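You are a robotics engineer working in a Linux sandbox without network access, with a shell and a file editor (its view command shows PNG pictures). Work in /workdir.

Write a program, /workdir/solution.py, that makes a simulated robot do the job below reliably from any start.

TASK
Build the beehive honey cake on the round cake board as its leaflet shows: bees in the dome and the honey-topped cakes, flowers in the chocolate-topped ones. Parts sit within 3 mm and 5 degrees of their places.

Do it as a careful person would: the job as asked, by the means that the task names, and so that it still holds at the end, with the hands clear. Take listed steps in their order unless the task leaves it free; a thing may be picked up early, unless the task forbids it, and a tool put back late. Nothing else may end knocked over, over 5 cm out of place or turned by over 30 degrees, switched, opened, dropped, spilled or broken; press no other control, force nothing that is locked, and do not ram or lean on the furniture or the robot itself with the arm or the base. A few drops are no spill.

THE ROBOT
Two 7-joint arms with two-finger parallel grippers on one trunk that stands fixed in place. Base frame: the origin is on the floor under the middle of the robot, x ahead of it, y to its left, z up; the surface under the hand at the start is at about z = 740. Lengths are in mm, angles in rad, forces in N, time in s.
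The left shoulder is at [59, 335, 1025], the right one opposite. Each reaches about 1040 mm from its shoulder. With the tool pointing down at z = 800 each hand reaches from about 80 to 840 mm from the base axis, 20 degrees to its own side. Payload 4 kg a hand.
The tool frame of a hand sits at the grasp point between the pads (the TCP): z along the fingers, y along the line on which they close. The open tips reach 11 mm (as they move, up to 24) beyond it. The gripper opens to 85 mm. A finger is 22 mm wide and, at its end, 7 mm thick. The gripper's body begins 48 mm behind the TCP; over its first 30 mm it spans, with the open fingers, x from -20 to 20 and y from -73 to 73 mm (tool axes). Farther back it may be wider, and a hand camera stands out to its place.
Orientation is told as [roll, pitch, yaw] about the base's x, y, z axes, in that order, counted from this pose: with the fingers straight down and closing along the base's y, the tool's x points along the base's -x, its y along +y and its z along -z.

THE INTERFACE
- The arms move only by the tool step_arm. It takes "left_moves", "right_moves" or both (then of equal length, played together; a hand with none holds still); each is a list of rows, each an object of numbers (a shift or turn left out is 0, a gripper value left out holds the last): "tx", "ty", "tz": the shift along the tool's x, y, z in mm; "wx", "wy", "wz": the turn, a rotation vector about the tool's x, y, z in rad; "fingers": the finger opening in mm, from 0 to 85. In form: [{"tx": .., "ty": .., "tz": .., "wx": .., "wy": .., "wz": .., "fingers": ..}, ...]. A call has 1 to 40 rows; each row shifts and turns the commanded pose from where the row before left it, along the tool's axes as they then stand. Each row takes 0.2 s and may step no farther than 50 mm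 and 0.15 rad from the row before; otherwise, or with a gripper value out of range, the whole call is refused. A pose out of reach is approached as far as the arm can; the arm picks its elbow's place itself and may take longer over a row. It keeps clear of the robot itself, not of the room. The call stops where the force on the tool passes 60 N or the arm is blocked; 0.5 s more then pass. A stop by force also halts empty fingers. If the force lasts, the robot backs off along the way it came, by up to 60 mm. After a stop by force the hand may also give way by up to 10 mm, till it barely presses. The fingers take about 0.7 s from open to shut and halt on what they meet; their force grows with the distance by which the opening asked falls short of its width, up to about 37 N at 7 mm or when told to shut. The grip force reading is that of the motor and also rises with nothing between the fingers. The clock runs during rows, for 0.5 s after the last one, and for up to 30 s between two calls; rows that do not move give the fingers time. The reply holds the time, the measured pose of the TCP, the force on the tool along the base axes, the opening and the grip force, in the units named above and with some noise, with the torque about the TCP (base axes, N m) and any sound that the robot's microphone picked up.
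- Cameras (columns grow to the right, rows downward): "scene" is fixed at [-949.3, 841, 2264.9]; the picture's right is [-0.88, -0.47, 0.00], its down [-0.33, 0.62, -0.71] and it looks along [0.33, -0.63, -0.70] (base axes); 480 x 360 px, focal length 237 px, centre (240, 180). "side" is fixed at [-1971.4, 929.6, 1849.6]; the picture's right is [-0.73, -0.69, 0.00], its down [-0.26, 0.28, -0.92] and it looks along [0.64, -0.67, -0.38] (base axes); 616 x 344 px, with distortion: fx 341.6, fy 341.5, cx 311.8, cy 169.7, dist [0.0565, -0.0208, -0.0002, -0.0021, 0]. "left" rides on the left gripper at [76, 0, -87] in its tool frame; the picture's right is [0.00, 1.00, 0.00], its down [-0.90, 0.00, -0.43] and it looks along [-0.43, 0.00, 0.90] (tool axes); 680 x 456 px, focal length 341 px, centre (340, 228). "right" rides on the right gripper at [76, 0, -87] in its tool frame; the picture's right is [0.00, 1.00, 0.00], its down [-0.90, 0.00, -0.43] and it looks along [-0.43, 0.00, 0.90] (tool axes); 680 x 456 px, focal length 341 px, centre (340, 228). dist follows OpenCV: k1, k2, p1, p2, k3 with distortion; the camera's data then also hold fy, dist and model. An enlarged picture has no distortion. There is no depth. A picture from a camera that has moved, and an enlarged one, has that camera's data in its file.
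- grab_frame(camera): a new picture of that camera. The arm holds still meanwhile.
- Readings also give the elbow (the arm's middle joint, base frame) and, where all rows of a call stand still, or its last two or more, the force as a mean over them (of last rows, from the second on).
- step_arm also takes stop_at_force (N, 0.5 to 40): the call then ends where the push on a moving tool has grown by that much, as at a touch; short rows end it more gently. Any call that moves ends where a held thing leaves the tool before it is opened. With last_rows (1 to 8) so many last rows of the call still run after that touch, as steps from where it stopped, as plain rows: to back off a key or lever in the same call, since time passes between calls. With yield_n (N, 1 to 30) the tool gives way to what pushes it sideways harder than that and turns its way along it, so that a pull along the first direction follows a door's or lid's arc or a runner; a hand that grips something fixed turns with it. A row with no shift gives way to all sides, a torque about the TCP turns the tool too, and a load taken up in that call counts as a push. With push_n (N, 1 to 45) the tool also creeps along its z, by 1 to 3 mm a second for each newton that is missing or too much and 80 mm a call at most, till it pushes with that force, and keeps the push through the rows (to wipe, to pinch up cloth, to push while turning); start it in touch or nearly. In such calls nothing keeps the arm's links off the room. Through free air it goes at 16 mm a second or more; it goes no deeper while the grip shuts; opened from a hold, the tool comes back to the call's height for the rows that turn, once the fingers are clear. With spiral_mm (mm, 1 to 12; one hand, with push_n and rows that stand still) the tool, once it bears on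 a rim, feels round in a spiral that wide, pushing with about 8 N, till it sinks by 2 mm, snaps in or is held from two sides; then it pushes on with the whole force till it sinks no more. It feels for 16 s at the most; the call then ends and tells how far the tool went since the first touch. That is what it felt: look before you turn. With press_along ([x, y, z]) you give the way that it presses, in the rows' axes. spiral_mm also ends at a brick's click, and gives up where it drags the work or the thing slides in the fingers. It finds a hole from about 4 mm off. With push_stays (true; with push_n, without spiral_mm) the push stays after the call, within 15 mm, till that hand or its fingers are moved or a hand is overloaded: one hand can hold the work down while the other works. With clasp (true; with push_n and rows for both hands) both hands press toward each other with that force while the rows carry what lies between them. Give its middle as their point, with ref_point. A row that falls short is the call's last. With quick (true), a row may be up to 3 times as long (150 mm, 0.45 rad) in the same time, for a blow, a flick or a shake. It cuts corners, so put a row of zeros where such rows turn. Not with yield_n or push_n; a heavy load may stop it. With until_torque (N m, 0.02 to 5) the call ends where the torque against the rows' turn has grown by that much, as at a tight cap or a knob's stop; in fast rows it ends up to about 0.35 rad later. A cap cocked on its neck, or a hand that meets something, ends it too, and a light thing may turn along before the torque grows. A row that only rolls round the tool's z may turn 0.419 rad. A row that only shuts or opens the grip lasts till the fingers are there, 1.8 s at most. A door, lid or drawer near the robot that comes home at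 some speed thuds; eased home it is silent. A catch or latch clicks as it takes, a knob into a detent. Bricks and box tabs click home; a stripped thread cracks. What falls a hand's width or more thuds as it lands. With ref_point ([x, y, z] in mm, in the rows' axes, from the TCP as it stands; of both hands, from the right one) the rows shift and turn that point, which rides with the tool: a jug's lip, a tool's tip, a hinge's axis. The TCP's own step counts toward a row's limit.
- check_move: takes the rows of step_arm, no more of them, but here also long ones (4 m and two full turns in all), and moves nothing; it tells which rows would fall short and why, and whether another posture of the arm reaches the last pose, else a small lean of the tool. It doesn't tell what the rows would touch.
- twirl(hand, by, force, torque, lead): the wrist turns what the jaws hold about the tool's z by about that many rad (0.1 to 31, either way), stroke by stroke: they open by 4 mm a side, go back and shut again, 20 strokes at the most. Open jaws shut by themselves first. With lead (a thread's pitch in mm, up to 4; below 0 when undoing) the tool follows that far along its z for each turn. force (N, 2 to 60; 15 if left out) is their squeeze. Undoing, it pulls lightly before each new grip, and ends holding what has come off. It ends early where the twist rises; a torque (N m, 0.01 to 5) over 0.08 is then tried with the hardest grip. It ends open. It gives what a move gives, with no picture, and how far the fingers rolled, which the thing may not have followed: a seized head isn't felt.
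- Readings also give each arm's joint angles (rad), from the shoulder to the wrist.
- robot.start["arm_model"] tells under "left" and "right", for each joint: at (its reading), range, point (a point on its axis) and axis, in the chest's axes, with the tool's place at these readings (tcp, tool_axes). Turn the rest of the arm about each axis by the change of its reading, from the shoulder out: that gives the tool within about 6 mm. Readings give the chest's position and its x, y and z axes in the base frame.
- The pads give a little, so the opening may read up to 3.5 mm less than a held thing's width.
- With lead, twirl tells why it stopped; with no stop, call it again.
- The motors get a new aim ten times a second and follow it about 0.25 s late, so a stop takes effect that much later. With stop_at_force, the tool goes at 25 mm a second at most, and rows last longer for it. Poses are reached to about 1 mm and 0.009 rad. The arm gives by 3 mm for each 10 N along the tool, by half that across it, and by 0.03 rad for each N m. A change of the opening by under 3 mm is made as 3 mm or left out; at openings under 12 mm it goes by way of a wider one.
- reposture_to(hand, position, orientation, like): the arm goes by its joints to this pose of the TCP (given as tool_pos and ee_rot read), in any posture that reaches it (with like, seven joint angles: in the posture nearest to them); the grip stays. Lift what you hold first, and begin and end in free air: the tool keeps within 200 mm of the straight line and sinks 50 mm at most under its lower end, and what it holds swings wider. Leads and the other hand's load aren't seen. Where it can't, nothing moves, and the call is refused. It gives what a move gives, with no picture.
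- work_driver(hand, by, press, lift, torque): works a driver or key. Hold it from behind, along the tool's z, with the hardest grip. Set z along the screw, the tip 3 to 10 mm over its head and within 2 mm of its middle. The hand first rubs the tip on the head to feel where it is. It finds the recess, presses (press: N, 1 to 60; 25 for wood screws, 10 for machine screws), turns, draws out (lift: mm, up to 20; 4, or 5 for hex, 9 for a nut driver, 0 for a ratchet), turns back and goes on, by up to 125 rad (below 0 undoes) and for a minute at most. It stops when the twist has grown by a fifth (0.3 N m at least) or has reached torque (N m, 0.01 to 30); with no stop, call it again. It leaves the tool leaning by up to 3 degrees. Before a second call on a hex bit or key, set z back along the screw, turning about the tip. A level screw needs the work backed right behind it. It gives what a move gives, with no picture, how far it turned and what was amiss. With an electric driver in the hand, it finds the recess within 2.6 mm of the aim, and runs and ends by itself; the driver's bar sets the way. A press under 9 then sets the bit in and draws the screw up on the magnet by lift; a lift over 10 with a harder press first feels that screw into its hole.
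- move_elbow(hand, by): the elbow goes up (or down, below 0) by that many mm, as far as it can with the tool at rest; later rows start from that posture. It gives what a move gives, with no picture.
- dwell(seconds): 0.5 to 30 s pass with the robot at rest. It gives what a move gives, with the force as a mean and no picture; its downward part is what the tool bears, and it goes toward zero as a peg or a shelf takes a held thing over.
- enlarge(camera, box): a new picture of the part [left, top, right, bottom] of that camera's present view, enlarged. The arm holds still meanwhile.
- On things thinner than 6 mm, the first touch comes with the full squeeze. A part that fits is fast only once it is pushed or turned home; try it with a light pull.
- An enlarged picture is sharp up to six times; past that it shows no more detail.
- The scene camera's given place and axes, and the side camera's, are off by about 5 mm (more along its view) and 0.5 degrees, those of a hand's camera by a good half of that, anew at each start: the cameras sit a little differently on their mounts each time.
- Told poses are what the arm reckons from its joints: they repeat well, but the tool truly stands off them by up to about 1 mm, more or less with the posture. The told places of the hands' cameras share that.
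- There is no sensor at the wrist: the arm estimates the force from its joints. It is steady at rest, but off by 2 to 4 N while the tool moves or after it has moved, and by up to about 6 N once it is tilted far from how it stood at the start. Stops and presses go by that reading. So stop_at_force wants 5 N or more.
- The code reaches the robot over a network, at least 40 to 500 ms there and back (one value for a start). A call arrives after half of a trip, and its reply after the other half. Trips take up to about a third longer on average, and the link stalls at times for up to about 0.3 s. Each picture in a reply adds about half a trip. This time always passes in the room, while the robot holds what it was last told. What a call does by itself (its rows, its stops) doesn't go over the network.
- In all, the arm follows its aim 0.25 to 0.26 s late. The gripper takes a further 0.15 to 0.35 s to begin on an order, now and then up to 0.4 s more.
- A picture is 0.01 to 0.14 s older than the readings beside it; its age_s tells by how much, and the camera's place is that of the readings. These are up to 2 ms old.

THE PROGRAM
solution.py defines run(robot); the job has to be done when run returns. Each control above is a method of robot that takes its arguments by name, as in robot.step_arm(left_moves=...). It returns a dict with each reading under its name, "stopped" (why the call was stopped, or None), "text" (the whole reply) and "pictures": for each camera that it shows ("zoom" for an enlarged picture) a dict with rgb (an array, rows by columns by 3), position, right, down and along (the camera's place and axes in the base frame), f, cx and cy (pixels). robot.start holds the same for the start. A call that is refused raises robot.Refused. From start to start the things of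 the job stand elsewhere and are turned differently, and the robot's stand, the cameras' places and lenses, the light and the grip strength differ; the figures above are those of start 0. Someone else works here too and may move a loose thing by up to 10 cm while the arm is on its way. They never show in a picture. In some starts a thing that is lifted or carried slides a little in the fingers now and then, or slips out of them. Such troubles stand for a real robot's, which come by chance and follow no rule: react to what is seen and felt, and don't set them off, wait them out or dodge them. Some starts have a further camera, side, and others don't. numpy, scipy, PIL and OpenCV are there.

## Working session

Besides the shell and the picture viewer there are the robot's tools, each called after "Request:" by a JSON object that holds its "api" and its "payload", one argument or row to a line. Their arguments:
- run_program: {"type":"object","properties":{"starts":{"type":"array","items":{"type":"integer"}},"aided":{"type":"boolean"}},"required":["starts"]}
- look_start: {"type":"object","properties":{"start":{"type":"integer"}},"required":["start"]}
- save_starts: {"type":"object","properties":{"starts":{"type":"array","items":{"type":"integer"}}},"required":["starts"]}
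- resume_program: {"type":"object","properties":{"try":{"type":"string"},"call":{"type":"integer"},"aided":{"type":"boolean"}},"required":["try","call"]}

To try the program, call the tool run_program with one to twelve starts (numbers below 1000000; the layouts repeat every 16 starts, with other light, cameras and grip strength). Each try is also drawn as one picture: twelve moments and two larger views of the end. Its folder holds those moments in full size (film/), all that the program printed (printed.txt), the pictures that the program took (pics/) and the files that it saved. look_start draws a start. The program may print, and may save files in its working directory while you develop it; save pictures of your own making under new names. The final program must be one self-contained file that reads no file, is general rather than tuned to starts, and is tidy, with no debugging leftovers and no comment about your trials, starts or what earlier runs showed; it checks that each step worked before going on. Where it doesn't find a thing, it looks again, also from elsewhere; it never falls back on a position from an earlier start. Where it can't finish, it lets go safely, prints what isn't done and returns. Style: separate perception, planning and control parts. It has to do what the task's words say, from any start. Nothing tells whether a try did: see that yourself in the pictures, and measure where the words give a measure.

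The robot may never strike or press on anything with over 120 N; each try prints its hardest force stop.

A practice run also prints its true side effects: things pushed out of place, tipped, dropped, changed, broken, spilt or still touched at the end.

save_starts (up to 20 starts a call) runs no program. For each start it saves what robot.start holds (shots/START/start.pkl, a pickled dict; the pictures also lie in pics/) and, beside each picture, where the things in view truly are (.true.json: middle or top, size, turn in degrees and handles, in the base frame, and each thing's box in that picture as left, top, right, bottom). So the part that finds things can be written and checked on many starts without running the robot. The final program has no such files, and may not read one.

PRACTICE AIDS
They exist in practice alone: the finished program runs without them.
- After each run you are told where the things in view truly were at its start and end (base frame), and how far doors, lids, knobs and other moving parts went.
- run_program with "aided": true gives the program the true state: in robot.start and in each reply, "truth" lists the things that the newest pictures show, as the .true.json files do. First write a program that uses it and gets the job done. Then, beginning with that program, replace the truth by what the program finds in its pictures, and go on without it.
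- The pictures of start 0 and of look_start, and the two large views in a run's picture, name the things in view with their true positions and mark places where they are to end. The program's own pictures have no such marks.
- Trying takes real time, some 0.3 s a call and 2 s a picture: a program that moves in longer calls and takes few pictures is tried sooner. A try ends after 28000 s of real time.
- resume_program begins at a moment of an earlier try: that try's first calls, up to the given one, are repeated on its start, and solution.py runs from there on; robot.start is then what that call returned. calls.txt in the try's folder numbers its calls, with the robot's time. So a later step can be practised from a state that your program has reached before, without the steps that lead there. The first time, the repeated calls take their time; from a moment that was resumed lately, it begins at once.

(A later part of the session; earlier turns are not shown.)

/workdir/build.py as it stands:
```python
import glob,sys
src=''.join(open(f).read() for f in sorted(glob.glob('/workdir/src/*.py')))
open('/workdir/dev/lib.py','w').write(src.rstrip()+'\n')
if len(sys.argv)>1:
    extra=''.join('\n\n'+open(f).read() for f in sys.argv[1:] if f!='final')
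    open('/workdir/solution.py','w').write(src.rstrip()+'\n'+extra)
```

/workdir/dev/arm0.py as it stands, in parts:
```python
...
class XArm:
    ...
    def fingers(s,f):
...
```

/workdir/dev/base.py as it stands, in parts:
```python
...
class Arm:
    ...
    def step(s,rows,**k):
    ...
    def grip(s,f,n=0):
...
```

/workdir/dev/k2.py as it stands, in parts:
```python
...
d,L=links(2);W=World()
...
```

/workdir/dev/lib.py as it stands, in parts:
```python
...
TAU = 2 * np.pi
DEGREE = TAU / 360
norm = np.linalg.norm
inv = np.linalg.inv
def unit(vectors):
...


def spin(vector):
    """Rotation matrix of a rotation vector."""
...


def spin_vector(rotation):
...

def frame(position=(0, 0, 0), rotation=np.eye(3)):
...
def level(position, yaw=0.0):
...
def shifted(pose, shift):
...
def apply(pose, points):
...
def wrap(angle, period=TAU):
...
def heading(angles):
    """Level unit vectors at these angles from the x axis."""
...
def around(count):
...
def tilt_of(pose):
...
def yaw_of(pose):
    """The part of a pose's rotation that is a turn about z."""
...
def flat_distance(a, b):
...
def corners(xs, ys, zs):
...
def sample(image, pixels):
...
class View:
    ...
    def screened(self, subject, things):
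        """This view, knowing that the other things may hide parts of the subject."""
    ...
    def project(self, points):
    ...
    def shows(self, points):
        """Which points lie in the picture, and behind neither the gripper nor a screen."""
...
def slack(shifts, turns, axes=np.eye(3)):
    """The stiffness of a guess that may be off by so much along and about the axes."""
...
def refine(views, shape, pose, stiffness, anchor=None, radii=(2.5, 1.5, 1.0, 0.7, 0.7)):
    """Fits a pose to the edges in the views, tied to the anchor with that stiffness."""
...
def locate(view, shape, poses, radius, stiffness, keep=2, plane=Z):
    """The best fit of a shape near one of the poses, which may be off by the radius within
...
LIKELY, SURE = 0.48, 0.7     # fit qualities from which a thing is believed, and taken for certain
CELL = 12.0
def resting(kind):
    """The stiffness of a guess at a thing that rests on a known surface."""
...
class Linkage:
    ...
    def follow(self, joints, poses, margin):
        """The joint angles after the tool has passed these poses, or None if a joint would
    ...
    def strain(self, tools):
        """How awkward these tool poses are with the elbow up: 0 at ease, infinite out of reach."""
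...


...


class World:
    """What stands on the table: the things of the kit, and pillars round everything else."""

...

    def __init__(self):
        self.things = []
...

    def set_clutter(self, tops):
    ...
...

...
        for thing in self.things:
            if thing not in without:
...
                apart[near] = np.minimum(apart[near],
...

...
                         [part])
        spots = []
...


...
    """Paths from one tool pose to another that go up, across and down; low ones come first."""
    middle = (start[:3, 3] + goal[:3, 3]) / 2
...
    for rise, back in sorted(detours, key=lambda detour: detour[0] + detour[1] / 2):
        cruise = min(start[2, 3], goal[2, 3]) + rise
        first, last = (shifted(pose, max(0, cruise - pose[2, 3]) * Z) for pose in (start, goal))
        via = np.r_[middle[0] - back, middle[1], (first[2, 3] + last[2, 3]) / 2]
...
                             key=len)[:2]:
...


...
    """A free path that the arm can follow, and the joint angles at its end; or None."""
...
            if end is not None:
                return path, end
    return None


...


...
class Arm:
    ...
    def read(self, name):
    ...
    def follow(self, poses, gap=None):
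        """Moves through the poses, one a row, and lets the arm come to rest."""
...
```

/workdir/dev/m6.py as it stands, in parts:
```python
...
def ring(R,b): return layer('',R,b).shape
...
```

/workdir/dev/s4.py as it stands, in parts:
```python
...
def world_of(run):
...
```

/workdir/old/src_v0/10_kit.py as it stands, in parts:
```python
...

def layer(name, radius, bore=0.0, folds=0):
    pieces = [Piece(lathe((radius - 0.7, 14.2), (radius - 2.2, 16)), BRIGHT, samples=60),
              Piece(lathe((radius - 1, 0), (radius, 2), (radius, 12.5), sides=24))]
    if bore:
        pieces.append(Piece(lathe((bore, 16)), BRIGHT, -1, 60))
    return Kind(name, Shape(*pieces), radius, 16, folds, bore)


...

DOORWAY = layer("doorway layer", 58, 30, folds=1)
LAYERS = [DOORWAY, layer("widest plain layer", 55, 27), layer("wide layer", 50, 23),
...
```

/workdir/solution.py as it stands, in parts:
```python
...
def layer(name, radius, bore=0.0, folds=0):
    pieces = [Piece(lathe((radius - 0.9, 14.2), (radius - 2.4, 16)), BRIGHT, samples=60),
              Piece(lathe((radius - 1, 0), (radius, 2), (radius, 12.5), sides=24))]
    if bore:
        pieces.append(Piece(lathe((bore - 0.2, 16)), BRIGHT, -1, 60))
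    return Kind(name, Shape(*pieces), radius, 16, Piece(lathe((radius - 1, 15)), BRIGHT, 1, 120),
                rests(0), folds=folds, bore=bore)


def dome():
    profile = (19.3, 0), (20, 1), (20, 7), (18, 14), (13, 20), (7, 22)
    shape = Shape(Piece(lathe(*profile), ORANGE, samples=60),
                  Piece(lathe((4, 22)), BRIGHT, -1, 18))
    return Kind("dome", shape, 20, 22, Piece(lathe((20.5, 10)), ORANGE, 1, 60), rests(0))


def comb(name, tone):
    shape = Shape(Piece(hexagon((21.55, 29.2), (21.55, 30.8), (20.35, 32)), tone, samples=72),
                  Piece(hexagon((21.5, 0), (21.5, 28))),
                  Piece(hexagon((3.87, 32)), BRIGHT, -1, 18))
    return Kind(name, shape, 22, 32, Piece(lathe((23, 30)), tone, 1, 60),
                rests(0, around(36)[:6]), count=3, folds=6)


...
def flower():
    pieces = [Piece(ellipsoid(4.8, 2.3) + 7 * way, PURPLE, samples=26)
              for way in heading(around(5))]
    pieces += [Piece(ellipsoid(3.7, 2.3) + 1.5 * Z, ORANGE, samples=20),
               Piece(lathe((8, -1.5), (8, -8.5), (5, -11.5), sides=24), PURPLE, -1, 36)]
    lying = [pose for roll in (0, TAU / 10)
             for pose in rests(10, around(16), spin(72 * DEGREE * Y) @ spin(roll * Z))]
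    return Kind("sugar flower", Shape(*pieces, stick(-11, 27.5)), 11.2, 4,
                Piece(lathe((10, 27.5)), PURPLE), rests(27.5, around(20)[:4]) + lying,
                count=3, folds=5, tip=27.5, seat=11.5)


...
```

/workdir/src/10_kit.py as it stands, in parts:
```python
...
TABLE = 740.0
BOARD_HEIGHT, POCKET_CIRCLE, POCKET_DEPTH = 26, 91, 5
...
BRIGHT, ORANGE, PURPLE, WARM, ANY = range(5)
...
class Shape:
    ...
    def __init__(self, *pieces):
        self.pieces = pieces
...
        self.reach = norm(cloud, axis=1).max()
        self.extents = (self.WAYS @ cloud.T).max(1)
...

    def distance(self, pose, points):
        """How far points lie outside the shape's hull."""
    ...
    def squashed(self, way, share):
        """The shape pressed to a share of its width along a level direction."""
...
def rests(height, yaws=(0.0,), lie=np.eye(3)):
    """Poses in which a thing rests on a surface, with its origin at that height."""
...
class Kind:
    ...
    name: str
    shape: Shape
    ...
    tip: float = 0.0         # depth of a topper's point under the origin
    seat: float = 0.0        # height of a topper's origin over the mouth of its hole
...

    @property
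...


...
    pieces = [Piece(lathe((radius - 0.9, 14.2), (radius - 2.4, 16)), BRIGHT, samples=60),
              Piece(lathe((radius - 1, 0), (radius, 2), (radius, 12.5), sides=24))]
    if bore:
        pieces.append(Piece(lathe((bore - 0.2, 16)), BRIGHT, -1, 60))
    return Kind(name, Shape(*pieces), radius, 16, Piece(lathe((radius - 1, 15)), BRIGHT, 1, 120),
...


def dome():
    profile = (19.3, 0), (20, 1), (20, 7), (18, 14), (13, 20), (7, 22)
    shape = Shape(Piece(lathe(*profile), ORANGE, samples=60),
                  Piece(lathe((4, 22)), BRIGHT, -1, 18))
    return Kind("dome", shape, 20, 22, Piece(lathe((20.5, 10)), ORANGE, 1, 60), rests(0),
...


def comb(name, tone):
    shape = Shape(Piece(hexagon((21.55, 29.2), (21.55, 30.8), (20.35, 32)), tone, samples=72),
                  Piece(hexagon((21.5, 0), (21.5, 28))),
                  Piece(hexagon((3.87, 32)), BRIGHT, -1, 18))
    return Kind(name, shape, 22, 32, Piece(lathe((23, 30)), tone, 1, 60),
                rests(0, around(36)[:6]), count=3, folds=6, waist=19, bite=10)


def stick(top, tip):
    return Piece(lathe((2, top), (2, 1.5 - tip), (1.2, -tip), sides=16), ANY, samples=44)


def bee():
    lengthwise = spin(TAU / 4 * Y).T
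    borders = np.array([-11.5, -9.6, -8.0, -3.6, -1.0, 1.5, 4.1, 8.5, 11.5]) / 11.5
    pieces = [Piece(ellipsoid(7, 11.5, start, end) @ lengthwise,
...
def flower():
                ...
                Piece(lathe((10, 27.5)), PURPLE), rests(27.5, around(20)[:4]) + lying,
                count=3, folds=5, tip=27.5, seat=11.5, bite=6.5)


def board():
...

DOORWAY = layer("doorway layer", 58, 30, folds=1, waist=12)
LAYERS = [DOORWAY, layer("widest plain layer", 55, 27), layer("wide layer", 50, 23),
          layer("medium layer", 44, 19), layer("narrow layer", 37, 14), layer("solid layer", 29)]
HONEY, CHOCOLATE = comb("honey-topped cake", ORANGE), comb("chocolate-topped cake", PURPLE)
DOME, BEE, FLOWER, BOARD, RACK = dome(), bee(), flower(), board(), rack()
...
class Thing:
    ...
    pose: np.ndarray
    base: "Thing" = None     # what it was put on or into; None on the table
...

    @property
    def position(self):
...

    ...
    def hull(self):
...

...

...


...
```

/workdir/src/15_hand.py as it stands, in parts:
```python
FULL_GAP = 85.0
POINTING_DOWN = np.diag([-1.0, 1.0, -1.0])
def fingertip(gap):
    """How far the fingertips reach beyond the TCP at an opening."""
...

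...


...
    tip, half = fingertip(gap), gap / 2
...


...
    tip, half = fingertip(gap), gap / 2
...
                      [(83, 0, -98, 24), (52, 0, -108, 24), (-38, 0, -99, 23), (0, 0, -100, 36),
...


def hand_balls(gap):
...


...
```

View /workdir/view/a.png

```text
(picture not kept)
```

```bash
cd /workdir && python3 - <<'E'
p='src/10_kit.py';s=open(p).read()
s=s.replace("        cloud = np.vstack([piece.vertices for piece in pieces])\n","        self.cloud = cloud = np.vstack([piece.vertices for piece in pieces])\n")
s=s.replace('''    seat: float = 0.0        # height of a topper's origin over the mouth of its hole
''','''    seat: float = 0.0        # height of a topper's origin over the mouth of its hole
    waist: float = 0.0       # height at which a cake is gripped
    bite: float = 5.5        # how far the pads reach below the point that they grip

    @property
    def yaws(self):
        """The turns about z that leave it looking the same."""
        return around(self.folds or 24)
''')
s=s.replace("def layer(name, radius, bore=0.0, folds=0):","def layer(name, radius, bore=0.0, folds=0, waist=8.0):").replace("rests(0), folds=folds, bore=bore)","rests(0), folds=folds, bore=bore, waist=waist)")
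s=s.replace("ORANGE, 1, 60), rests(0))","ORANGE, 1, 60), rests(0),\n                waist=5.5, bite=3.5)")
s=s.replace("count=3, folds=6)","count=3, folds=6, waist=19, bite=10)")
s=s.replace("tip=27.5, seat=11.5)","tip=27.5, seat=11.5, bite=6.5)")
s=s.replace('58, 30, folds=1)','58, 30, folds=1, waist=12)')
s=s.replace('''    base: "Thing" = None     # what it was put on or into; None on the table
''','''    base: "Thing" = None     # what it was put on or into; None on the table
    studied: bool = False    # whether it was seen from close by since it last moved
''')
s=s.rstrip()+'''

    @property
    def top(self):
        return apply(self.pose, self.kind.height * Z)

    @property
    def floor(self):
        """The height of what it rests on."""
        return TABLE if self.base is None else self.base.top[2]


@dataclass(eq=False)
class Place:
    """Where the leaflet wants a part, in the board's frame, and the part chosen for it."""
    kind: Kind
    point: np.ndarray
    below: "Place" = None
    part: Thing = None


def leaflet():
    """All places in the leaflet's order: the hive from the bottom up, the honey-topped cakes,
    the chocolate-topped ones, the bees and the flowers. All parts are turned like the board."""
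    def atop(place, kind):
        return Place(kind, place.point + (place.kind.height + kind.seat) * Z, place)

    hive = [Place(DOORWAY, -POCKET_DEPTH * Z)]
    for kind in (*LAYERS[1:], DOME):
        hive.append(atop(hive[-1], kind))
    honeys, chocolates = ([Place(kind, POCKET_CIRCLE * heading(angle * DEGREE) - POCKET_DEPTH * Z)
                           for angle in angles]
                          for kind, angles in ((HONEY, (120, 0, 240)), (CHOCOLATE, (60, 180, 300))))
    return [*hive, *honeys, *chocolates, *(atop(cake, BEE) for cake in (hive[-1], *honeys)),
            *(atop(cake, FLOWER) for cake in chocolates)]


'''
open(p,'w').write(s)
p='src/15_hand.py';s=open(p).read()
i=s.index("def hand_balls")
s=s[:i]+'''def both_sides(balls):
    return np.vstack([balls, np.array(balls) * (1, -1, 1, 1)])


def pad_balls(gap):
    """Balls (x, y, z, radius) in the tool frame that cover the ends of the fingers."""
    tip, half = fingertip(gap), gap / 2
    return both_sides([(x, half + 3.5, tip - 3.5, 3.5) for x in (-7.5, -2.5, 2.5, 7.5)]
                      + [(x, half + 6.5, tip - up, 7) for x in (-4, 4) for up in (12, 22, 32)])


def body_balls(gap):
    """Balls that cover the rest of the hand, its camera and the wrist."""
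    tip, half = fingertip(gap), gap / 2
    links = [(x, half + out, tip - up, 14) for x in (-6, 6) for out, up in ((8, 50), (19, 56))]
    palm = [(0, 34 + half / 2, -56, 19), (0, 55, -80, 20), (0, 20, -70, 24), (57, 24, -152, 30)]
    return np.vstack([both_sides(links + palm),
                      [(83, 0, -98, 24), (52, 0, -108, 24), (-38, 0, -99, 23), (0, 0, -100, 36),
                       (0, 0, -135, 42), (0, 0, -180, 48), (0, 0, -240, 52), (0, 0, -310, 60)]])


def hand_balls(gap):
    return np.vstack([pad_balls(gap), body_balls(gap)])


def pad_bottom(tools, gaps):
    """The height of the pads' lowest corner at these tool poses."""
    x, y, z, height = np.moveaxis(tools[..., 2, :], -1, 0)
    return height + fingertip(gaps) * z - 11 * abs(x) - (gaps / 2 + 11) * abs(y)


'''
open(p,'w').write(s)
E
cat > src/27_track.py <<'E'
def leeway(thing):
    """The stiffness of a guess at a known thing, by what it rests on."""
    kind = thing.kind
    if thing.base is None:
        return resting(kind)
    if not kind.tip:
        return slack((5, 5, 0.5), (0.01, 0.01, 0.3 if kind.folds > 1 else 1e-3))
    at_mouth = np.eye(6)
    at_mouth[:3, 3:] = np.cross(np.eye(3), thing.base.top - thing.position).T
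    return at_mouth.T @ slack((0.7, 0.7, 1.5), (0.04, 0.04, 0.3)) @ at_mouth


def track(view, thing, things, earlier=()):
    """Fits a thing near where it is believed to be, in this view and any earlier ones that
    agree with it. Gives None if it isn't there."""
    kind, view, stiffness = thing.kind, view.screened(thing, things), leeway(thing)
    fits = [refine([view], kind.shape, thing.pose, stiffness)]
    if fits[0].quality < SURE:
        fits.append(locate(view, kind.shape, [thing.pose], 10, stiffness))
    if max(fit.quality for fit in fits) < SURE and kind.tip:
        turned = [frame(thing.position + rise * Z, spin(yaw * Z) @ thing.pose[:3, :3])
                  for yaw in around(20)[:20 // kind.folds] for rise in (0, 4, 8)]
        lying = [frame((*thing.position[:2], thing.floor)) @ rest for rest in kind.rests]
        fits.append(locate(view, kind.shape, turned if thing.base else lying, 8, stiffness, keep=4))
    fit = max(fits, key=lambda fit: fit.quality)
    if fit.quality < LIKELY or fit.seen < 0.15:
        return None
    if earlier:
        joint = refine([view, *earlier], kind.shape, fit.pose, stiffness, radii=(1.2, 0.8, 0.7))
        fit = joint if joint.quality > fit.quality - 0.12 else fit
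    return fit


def track_held(view, kind, held):
    """The pose in the tool frame of a part last known at that pose, or None if it is gone."""
    shape, pose = kind.shape, view.tool @ held
    if not kind.tip and kind.radius < 40:
        shape = shape.squashed(held[1, :3], min(1.0, view.gap / 2 / kind.radius))
    stiffness = slack((1.5, 0.3, 1.0), (0.02, 0.06, 0.03), view.tool[:3, :3])
    if not kind.folds or kind is DOORWAY:
        stiffness = stiffness + slack((1e3,) * 3, (1e3, 1e3, 1e-3), pose[:3, :3])
    fit = refine([view], shape, pose, stiffness)
    if fit.quality < SURE:
        pivot = view.tool @ frame((fingertip(view.gap) - 5) * Z)
        slid = [pivot @ frame(sink * Z, spin(turn * Y)) @ inv(pivot) @ pose
                for sink in (0, 3, 6) for turn in np.arange(-3, 4) * 0.12]
        other = locate(view, shape, slid, 8, stiffness, keep=4, plane=view.tool[:3, 2])
        fit = other if other.quality > fit.quality + 0.05 else fit
    return inv(view.tool) @ fit.pose if fit.quality > 0.35 else None


def doorway_darkness(view, ring):
    """For each degree round a ring, how much duller its side is there than to either side of
    it, as at the doorway; NaN where the view doesn't show that."""
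    ways = heading(around(360))
    side = ring.position + 59 * ways + np.linspace(6, 11, 6)[:, None, None] * Z
    orange = sample(view.tones, view.project(side))[..., ORANGE].mean(0) / view.grey
    shown = ((unit(view.eye - side[3]) * ways).sum(1) > 0.17) & view.shows(side[3])
    orange = np.where(shown, orange, np.nan)
    before, door, after = (np.mean([np.roll(orange, -step) for step in range(*span)], axis=0)
                           for span in ((-15, -8), (-8, 9), (9, 16)))
    return ((before + after) / 2 - door) / (np.maximum(before, after) + 0.05)


E
cat > src/32_world.py <<'E'
def placed(poses, balls):
    """Balls given in a moving frame, at these poses of it."""
    poses = np.asarray(poses)
    centres = balls[..., :3] @ poses[..., :3, :3].swapaxes(-1, -2) + poses[..., None, :3, 3]
    return np.concatenate([centres, np.broadcast_to(balls[..., 3:], centres[..., :1].shape)], -1)


def headroom(balls):
    """How high over the table each set of balls is."""
    return (balls[..., 2] - balls[..., 3]).min(-1) - TABLE


class World:
    """What stands on the table: the things of the kit, and pillars round everything else."""

    AMPLE = 30.0             # more room than this is not told apart

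    def __init__(self):
        self.things = []
        self.set_clutter([])

    def set_clutter(self, tops):
        cells = [(x, y, z) for x, y, top in tops for z in np.arange(top, TABLE - CELL / 2, -CELL)]
        self.clutter = cKDTree(np.reshape(cells, (-1, 3)))

    def all_of(self, kind):
        return [thing for thing in self.things if thing.kind is kind]

    def resting_on(self, base):
        return [thing for thing in self.things if thing.base is base]

    def correct(self, thing, pose):
        """Takes a new measurement of a thing; what it carries goes along."""
        for load in self.resting_on(thing):
            self.correct(load, pose @ inv(thing.pose) @ load.pose)
        thing.pose = pose

    def room(self, balls, without=()):
        """The least room that each set of balls has; the table doesn't count."""
        if balls.size > 200_000:
            return np.concatenate([self.room(half, without) for half in np.array_split(balls, 2)])
        points, radii = balls[..., :3].reshape(-1, 3), balls[..., 3].ravel()
        apart = self.clutter.query(points, distance_upper_bound=radii.max(initial=0) + 40)[0]
        apart -= 0.6 * CELL
        for thing in self.things:
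            if thing not in without:
                low, high, pad = thing.hull.min(0), thing.hull.max(0), radii[:, None] + self.AMPLE
                near = ((points > low - pad) & (points < high + pad)).all(1)
                apart[near] = np.minimum(apart[near],
                                         thing.kind.shape.distance(thing.pose, points[near]))
        return np.minimum(apart - radii, self.AMPLE).reshape(balls.shape[:-1]).min(-1)

    def free_spots(self, part, count):
        """Roomy points of the table, well apart, as near as may be to where both arms reach."""
        points = corners(range(380, 701, 20), range(-400, 461, 20), (TABLE,))
        room = self.room(np.c_[points + 10 * Z, np.full(len(points), part.kind.radius + 25)][:, None],
                         [part])
        spots = []
        for index in np.argsort(flat_distance(points, (520, 0)) - 15 * room):
            if room[index] > 0 and all(norm(points[index] - spot) > 140 for spot in spots):
                spots.append(points[index])
        return spots[:count]


def ways(start, goal, stride=35.0):
    """Paths from one tool pose to another that go up, across and down; low ones come first."""
    middle = (start[:3, 3] + goal[:3, 3]) / 2
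    detours = itertools.product((0, 35, 70, 110, 160, 220, 290), (0, 120, 240))
    for rise, back in sorted(detours, key=lambda detour: detour[0] + detour[1] / 2):
        cruise = min(start[2, 3], goal[2, 3]) + rise
        first, last = (shifted(pose, max(0, cruise - pose[2, 3]) * Z) for pose in (start, goal))
        via = np.r_[middle[0] - back, middle[1], (first[2, 3] + last[2, 3]) / 2]
        up = glide(start, first, stride) + [first] if cruise > start[2, 3] else []
        down = [last] + glide(last, goal, stride) if cruise > goal[2, 3] else []
        for across in sorted((glide(first, last, stride, turns, via) for turns in (0, 1, -1)),
                             key=len)[:2]:
            yield up + across + down


def route(world, linkage, joints, start, goal, balls, without=(), margin=0.05):
    """A free path that the arm can follow, and the joint angles at its end; or None."""
    ends = placed([start, goal], balls)
    at_ends = np.minimum(world.room(ends, without), headroom(ends)) - 2
    for path in ways(start, goal):
        swept = placed(path, balls)
        away = flat_distance(swept[:, None, 0], ends[:, 0])
        needed = np.minimum(20, (at_ends + 0.2 * away).min(1))
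        if (np.minimum(world.room(swept, without), headroom(swept)) >= needed).all():
            end = linkage.follow(joints, path, margin)
            if end is not None:
                return path, end
    return None


def viewpoints(world, arm, target, eyes):
    """Tool poses that show the target from one of the eyes, as (cost, pose); the best first."""
    forward = unit((target - arm.linkage.shoulder) * (1, 1, 0))
    turns = [spin(lean * np.cross(forward, Z)) @ spin(yaw * Z) @ POINTING_DOWN
             for lean in (-0.2, 0, 0.3, 0.6, 0.85) for yaw in around(16)]
    tools = np.array([frame(eye - turn @ arm.camera.mount[:3, 3], turn)
                      for eye in eyes for turn in turns])
    right, down, along = (inv(tools @ arm.camera.mount) @ np.r_[target, 1]).T[:3]
    aside = np.maximum(abs(right) / 0.7, abs(down + 0.25 * along) / 0.25) / np.maximum(along, 1)
    balls = placed(tools, hand_balls(FULL_GAP))
    free = (aside < 1) & (np.minimum(world.room(balls), headroom(balls)) > 22)
    costs = np.where(free, arm.linkage.strain(tools) + aside, np.inf)
    costs += np.repeat(np.arange(len(eyes)), len(turns)) * 0.3
    return [(costs[index], tools[index]) for index in np.argsort(costs)[:6] if costs[index] < np.inf]


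E
cat > src/34_steps.py <<'E'
LEANS = np.array([0, 15, 26, 35, 42, 48, 55, 62]) * DEGREE
FINGER_PLAY = 4.0            # room between an open finger and the part
PAD_LIFT = 1.4               # least height of the pads over what the part rests on
HOVER = 50.0                 # height from which the hand comes straight down
STEP_COST = 3.0              # what one more transfer counts for against awkwardness

Pinch = namedtuple("Pinch", "centre axis width spread cost")
Grasp = namedtuple("Grasp", "tool width cost")
Step = namedtuple("Step", "arm grasp site pose cost")


@dataclass(eq=False)
class Site:
    """Poses in which a part can rest at one spot, measured from the anchor. A topper may be
    let go that high over its seat, to slide down its hole."""
    poses: list
    base: Thing = None
    anchor: Thing = None
    drop: float = 0.0
    cost: float = 0.0

    @property
    def floor(self):
        return TABLE if self.base is None else self.base.top[2]


def hole_site(kind, cake, yaws, cost=0.0):
    poses = [level(cake.top + kind.seat * Z, yaw) for yaw in yaws]
    return Site(poses, cake, cake, kind.tip - kind.seat - 6 if cake.kind is not DOME else 2, cost)


def goal_site(place, board):
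    yaws = yaw_of(board.pose) + place.kind.yaws
    if place.kind.tip:
        return hole_site(place.kind, place.below.part, yaws)
    return Site([level(apply(board.pose, place.point), yaw) for yaw in yaws],
                place.below.part if place.below else board, board)


def holder_sites(world, part):
    """The holes of the placed cakes in which a topper can stand to be taken anew."""
    own = HONEY if part.kind is BEE else CHOCOLATE
    return [hole_site(part.kind, cake, around(24), 2.0 * (cake.kind is not own))
            for cake in world.all_of(HONEY) + world.all_of(CHOCOLATE)
            if part.kind.tip and cake.base and set(world.resting_on(cake)) <= {part}]


def table_sites(world, part):
    """Free spots where a part can be laid down, turned, to be taken anew."""
    stable = [rest for rest in part.kind.rests if not part.kind.tip or rest[2, 2] < 0.8]
    rest = max(stable, key=lambda rest: rest[2, :3] @ part.pose[2, :3])
    return [Site([level(spot, yaw) @ rest for yaw in around(16)])
            for spot in world.free_spots(part, 3)]


def pinches(kind, pose):
    """The level lines along which the fingers can close on a part."""
    sideways = pose[:3, 0] if abs(pose[2, 2]) > 0.8 else np.cross(Z, pose[:3, 2])
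    first, waist = np.arctan2(sideways[1], sideways[0]), apply(pose, kind.waist * Z)
    if kind.tip:
        cloud = apply(pose, kind.shape.cloud)
        for axis in heading(first + around(20)[:10]):
            along = cloud @ axis
            near, far = (cloud[abs(along - end) < 0.3].mean(0) for end in (min(along), max(along)))
            spread, width = norm(np.cross(far - near, axis)) / 2, np.ptp(along)
            yield Pinch((near + far) / 2, axis, width, spread,
                        0.4 * spread + 0.25 * flat_distance((near + far) / 2, pose[:3, 3]))
    elif 2 * kind.radius > FULL_GAP:
        inner = np.sqrt(kind.bore ** 2 - 11 ** 2)
        for axis in heading(first + around(24)):
            if kind is not DOORWAY or axis @ pose[:3, 1] > -0.9:
                yield Pinch(waist + (kind.radius + inner) / 2 * axis, axis, kind.radius - inner, 0, 0)
    else:
        for axis in heading(first + kind.yaws[:len(kind.yaws) // 2]):
            yield Pinch(waist, axis, 2 * kind.radius, 0, 0)


def grasps_of(kind, pose, floor):
    """Ways to hold a part that rests so: the tool's pose in the part's frame, for each pinch
    and each lean of the tool about the closing line."""
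    back, by_wall = inv(pose), 2 * kind.radius > FULL_GAP
    for pinch in pinches(kind, pose):
        bite = min(kind.bite, pinch.centre[2] - floor - PAD_LIFT - 0.1)
        for axis, lean in itertools.product((pinch.axis, -pinch.axis), np.r_[LEANS, -LEANS[1:]]):
            if lean and pinch.spread > 3.5 or by_wall and abs(lean) > 0.8:
                continue
            turn = spin(lean * axis) @ np.c_[np.cross(Z, axis), axis, -Z]
            sine, cosine = abs(np.sin(lean)), np.cos(lean)
            depth = max(bite / (sine + cosine), (bite - 11 * sine) / cosine)
            if lean:
                offsets = [(np.sign(-turn[2, 0]) * (11 - (bite - depth * cosine) / sine), 0)]
            else:
                offsets = [(share * (9.5 - pinch.spread), abs(share))
                           for share in ((0, -0.5, 0.5, -1, 1) if kind.tip else (0,))]
            for offset, cost in offsets:
                point = pinch.centre - turn @ (offset, 0, fingertip(pinch.width) - depth)
                yield Grasp(back @ frame(point, turn), pinch.width,
                            pinch.cost + cost + abs(lean) * (3 if by_wall else 1))


def efforts(world, arms, part, site, grasps):
    """The costs of taking the part from a site and of putting it there, by arm, pose and grasp."""
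    widths = np.array([grasp.width for grasp in grasps])
    tools = np.array(site.poses)[:, None] @ np.array([grasp.tool for grasp in grasps])
    drops = np.maximum(site.floor + PAD_LIFT - pad_bottom(tools, widths), 0)
    tools[..., 2, 3] += drops
    hovering = tools.copy()
    hovering[..., 2, 3] += HOVER
    costs = np.array([arm.linkage.strain(tools) + arm.linkage.strain(hovering) for arm in arms]) / 2
    costs[:, (drops > site.drop + 0.6) | (tools[..., 2, 2] > -0.4)] = np.inf
    tried = np.nonzero(np.isfinite(costs).any(0))
    gaps, which = np.unique(np.minimum(widths + 2 * FINGER_PLAY, FULL_GAP).round(), return_inverse=True)
    pads, bodies = (placed(tools[tried], np.array([balls(gap) for gap in gaps])[which[tried[1]]])
                    for balls in (pad_balls, body_balls))
    room = np.min([world.room(pads, [part, site.base]), world.room(bodies, [part]) - 2,
                   headroom(bodies) - 2], axis=0)
    sight = unit(tools[tried][:, :3, :3] @ (-76, 0, 107))
    costs[:, tried[0], tried[1]] += (np.interp(room, (0.3, 2, 5, 10, 20), (5, 3, 1.2, 0.3, 0), np.inf)
                                     + np.interp(-sight[:, 2], (0, 0.2, 0.7), (3, 0.8, 0)))
    return np.where(drops > 0.6, np.inf, costs), costs + 0.12 * drops + site.cost


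def ranked_steps(world, arms, part, goals, stops, grip=None):
    """The next transfer of a part that is to reach one of the goal sites, perhaps by way of the
    stops, in the order of the whole chain's cost. The grip is (arm, grasp) if it is held."""
    kind, sites = part.kind, [*goals, *stops]
    grasps = [grip[1]] if grip else list(grasps_of(kind, part.pose, part.floor))
    if grip:
        opening = np.array([[0 if arm is grip[0] else np.inf] for arm in arms])
    else:
        opening = efforts(world, arms, part, Site([part.pose], part.base), grasps)[0][:, 0]
    possible = np.isfinite(opening).any(0)
    grasps, opening = list(itertools.compress(grasps, possible)), opening[:, possible]
    if not grasps:
        return []
    for site in {tuple(site.poses[0][2, :3].round(1)): site for site in stops}.values():
        grasps += grasps_of(kind, site.poses[0], site.floor)
    takes, puts = (np.concatenate(costs, axis=1) for costs in
                   zip(*(efforts(world, arms, part, site, grasps) for site in sites)))
    puts += [grasp.cost for grasp in grasps]
    targets = [(site, pose) for site in sites for pose in site.poses]
    remaining = np.array([0 if site in goals else np.inf for site, _ in targets])
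    for _ in range(3):
        onward = (puts + remaining[:, None]).min(1, keepdims=True)
        remaining = np.minimum(remaining, STEP_COST + (takes + onward).min((0, 2)))
    totals = opening[:, None] + (puts + remaining[:, None])[..., :opening.shape[1]]
    best = zip(*np.unravel_index(np.argsort(totals, axis=None)[:400], totals.shape))
    return [Step(arms[a], grasps[g], *targets[t], totals[a, t, g])
            for a, t, g in best if totals[a, t, g] < np.inf]


def laden_balls(kind, grasp):
    """Balls that cover the hand and the part in it."""
    load = apply(inv(grasp.tool), kind.shape.hull.vertices)
    return np.vstack([hand_balls(grasp.width), np.c_[load, np.ones(len(load))]])


def letting_go(site, pose, grasp):
    """The tool's pose when it lets a part go over that pose, with the pads clear of the floor."""
    tool = pose @ grasp.tool
    return shifted(tool, max(0.5, site.floor + PAD_LIFT - pad_bottom(tool, grasp.width)) * Z)


def workable(world, part, step, held):
    """Whether the arm's joints can go through the whole transfer."""
    arm, grasp, joints, start = step.arm, step.grasp, step.arm.joints, step.arm.aim
    legs = [(part.pose @ grasp.tool, hand_balls(grasp.width + 2 * FINGER_PLAY)),
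            (letting_go(step.site, step.pose, grasp), laden_balls(part.kind, grasp))]
    for tool, balls in legs[held:]:
        hover = shifted(tool, HOVER * Z)
        found = route(world, arm.linkage, joints, start, hover, balls, [part], 0.05 if held else 0.12)
        if not found or arm.linkage.follow(found[1], glide(hover, tool, 20), 0.05) is None:
            return False
        joints, start = found[1], hover
    return True


def plan_step(world, arms, part, goals, grip=None, shunned=()):
    """The best workable transfer toward the goals, or None. Stops are only weighed if going
    straight is awkward, and grasps like the shunned ones come last."""
    def cost(step):
        alike = sum(norm(spin_vector(inv(other.tool) @ step.grasp.tool)) < 0.3 for other in shunned)
        return step.cost + 1.5 * alike + 0.4 * step.arm.at_home

    holders, best = holder_sites(world, part), None
    for stops, enough in (([], 1), (holders, 2), (holders + table_sites(world, part), 0)):
        steps = sorted(ranked_steps(world, arms, part, goals, stops, grip), key=cost)
        best = next((step for step in steps[:12] + steps[12::12]
                     if workable(world, part, step, grip is not None)), best)
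        if best and best.cost < enough * (STEP_COST + 0.5):
            break
    return best


def misplacement(place, board):
    """How far (mm) and by what angle a place's part is off it."""
    kind, local = place.kind, inv(board.pose) @ place.part.pose
    twist = wrap(yaw_of(local), TAU / kind.folds) if kind.folds else 0.0
    middle = 0 * Z if kind.tip else kind.height / 2 * Z
    return norm(apply(local, middle) - middle - place.point), np.hypot(tilt_of(local), twist)


E
cat > dev/p1.py <<'E'
# offline dry run of the planner on recorded worlds
from dev.s4 import *
from dev.k1 import links
class FA:
    def __init__(s,side,l): s.side=side;s.linkage=l;s.home()
    def home(s): s.joints=s.linkage.home;s.aim=s.linkage.forward(s.joints)[0];s.at_home=True
def desc(T): return 'lean %2.0f az %4.0f cam%s'%(np.degrees(np.arccos(-T[2,2].round(6))),np.degrees(np.arctan2(T[1,2],T[0,2])) if T[2,2]>-.999 else np.degrees(np.arctan2(T[1,0],T[0,0])),'^' if T[2,0]>.05 else 'v' if T[2,0]<-.05 else '-')
def dry(run,verbose=0):
    W=world_of(run);d,L=links(0);arms=[FA(h,L[h]) for h in L];board=W.all_of(BOARD)[0];P=leaflet();n=0;T0=time.time();out=[]
    for pl in P:
        free=[t for t in W.all_of(pl.kind) if not any(p.part is t for p in P)]
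        if not free: continue
        part=pl.part=free[0];txt=[];c0=None;p0=part.position.round()[:2]
        for k in range(5):
            t0=time.time();g=goal_site(pl,board);st=plan_step(W,arms,part,[g])
            if not st: txt.append('NO PLAN');c0=99;break
            a=st.arm;n+=1;c0=st.cost if c0 is None else c0
            for o in arms:
                if o is not a: o.home()
            A,B=part.pose@st.grasp.tool,letting_go(st.site,st.pose,st.grasp)
            txt.append('%s %.1f w%.0f %s rm%.0f > %s %s drop %.0f (%.0fs)'%(a.side[0],st.cost,st.grasp.width,desc(A),W.room(placed(A,hand_balls(st.grasp.width+8)),[part,part.base]),'goal' if st.site is g else 'hold' if st.site.base else 'table',desc(B),B[2,3]-(st.pose@st.grasp.tool)[2,3],time.time()-t0))
            for T,bl in((A,hand_balls(st.grasp.width+8)),(B,laden_balls(part.kind,st.grasp))):
                r=route(W,a.linkage,a.joints,a.aim,shifted(T,HOVER*Z),bl,[part]);a.joints=r[1];a.aim=r[0][-1];a.at_home=False
            part.pose=st.pose;part.base=st.site.base
            if st.site is g: break
        if c0>(8 if pl.kind is BEE else 2.5) or verbose: out.append('  %s %s '%(pl.kind.name[:9],p0)+' | '.join(txt))
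    print(run,'transfers',n,'cpu %.0f'%(time.time()-T0));print('\n'.join(out))
if __name__=='__main__':
    for r in sys.argv[1:]: dry(r,os.environ.get('V'))
E
python3 build.py; V=1 timeout 550 python3 -m dev.p1 008_start0
```

```text
008_start0 transfers 27 cpu 53
  doorway l [458. 364.] l 0.4 w30 lean  0 az   60 cam- rm30 > goal lean  0 az  -29 cam- drop 0 (0s)
  widest pl [754. 300.] l 0.3 w30 lean  0 az  -75 cam- rm30 > goal lean  0 az  -29 cam- drop 0 (0s)
  wide laye [845. 448.] l 1.6 w30 lean 26 az  -15 cam^ rm30 > goal lean 26 az   31 cam^ drop 0 (0s)
  medium la [611. 477.] l 0.0 w29 lean  0 az   15 cam- rm30 > goal lean  0 az  -29 cam- drop 0 (0s)
  narrow la [ 790. -430.] r 0.7 w74 lean 26 az  -60 cam^ rm25 > goal lean 26 az   61 cam^ drop 0 (0s)
  solid lay [ 867. -184.] r 1.1 w58 lean 26 az   15 cam^ rm12 > goal lean 26 az   16 cam^ drop 0 (0s)
  dome [ 719. -276.] r 0.6 w40 lean 15 az  -30 cam^ rm30 > goal lean 15 az   31 cam^ drop 0 (0s)
  honey-top [615. -95.] l 2.7 w44 lean 15 az  -18 cam^ rm28 > goal lean 15 az    1 cam^ drop 0 (4s)
  honey-top [ 335. -244.] l 0.7 w44 lean  0 az  -47 cam- rm30 > goal lean  0 az  -59 cam- drop 0 (0s)
  honey-top [ 950. -159.] r 6.9 w44 lean 55 az   43 cam^ rm13 > table lean 55 az   98 cam^ drop 0 (5s) | r 0.8 w44 lean 15 az   97 cam^ rm30 > goal lean 15 az    1 cam^ drop 0 (0s)
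  chocolate [ 624. -248.] r 3.9 w44 lean 15 az   87 cam^ rm20 > goal lean 15 az    1 cam^ drop 0 (0s)
  chocolate [ 763. -101.] l 1.6 w44 lean 26 az  -47 cam^ rm29 > goal lean 26 az  -59 cam^ drop 0 (0s)
  chocolate [ 405. -112.] l 0.5 w44 lean  0 az   -2 cam- rm30 > goal lean  0 az -119 cam- drop 0 (0s)
  sugar bee [460. 103.] r 7.5 w23 lean 42 az  -10 camv rm28 > hold lean 50 az   98 cam^ drop 11 (7s) | l 0.6 w23 lean  0 az  -75 cam- rm23 > goal lean  0 az    1 cam- drop 0 (0s)
  sugar bee [ 739. -190.] r 13.8 w35 lean  0 az   87 cam- rm15 > table lean  7 az   88 cam^ drop 0 (7s) | r 7.5 w23 lean 35 az  -45 camv rm30 > hold lean 55 az  105 cam^ drop 12 (8s) | l 1.6 w23 lean 15 az  -75 cam^ rm7 > goal lean 15 az    1 cam^ drop 0 (1s)
  sugar bee [ 626. -383.] r 12.8 w35 lean  0 az  -89 cam- rm22 > table lean  8 az -145 camv drop 0 (6s) | r 7.1 w23 lean 35 az   90 camv rm28 > hold lean 55 az  105 cam^ drop 12 (6s) | r 1.0 w14 lean 15 az   15 cam^ rm15 > goal lean 15 az   91 cam^ drop 0 (0s)
  sugar bee [ 679. -122.] r 11.9 w22 lean 42 az  -63 cam^ rm6 > hold lean 53 az  -32 camv drop 12 (5s) | l 0.9 w14 lean  0 az   45 cam- rm15 > goal lean  0 az  -89 cam- drop 0 (0s)
  sugar flo [466. -95.] l 1.1 w22 lean 15 az   59 cam^ rm30 > goal lean 17 az    6 cam^ drop 0 (0s)
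  sugar flo [ 617. -424.] r 1.9 w22 lean 26 az   64 cam^ rm30 > goal lean 28 az    6 cam^ drop 0 (0s)
  sugar flo [480.  40.] r 0.4 w22 lean  0 az   71 cam- rm28 > goal lean  1 az    1 cam- drop 0 (0s)
```

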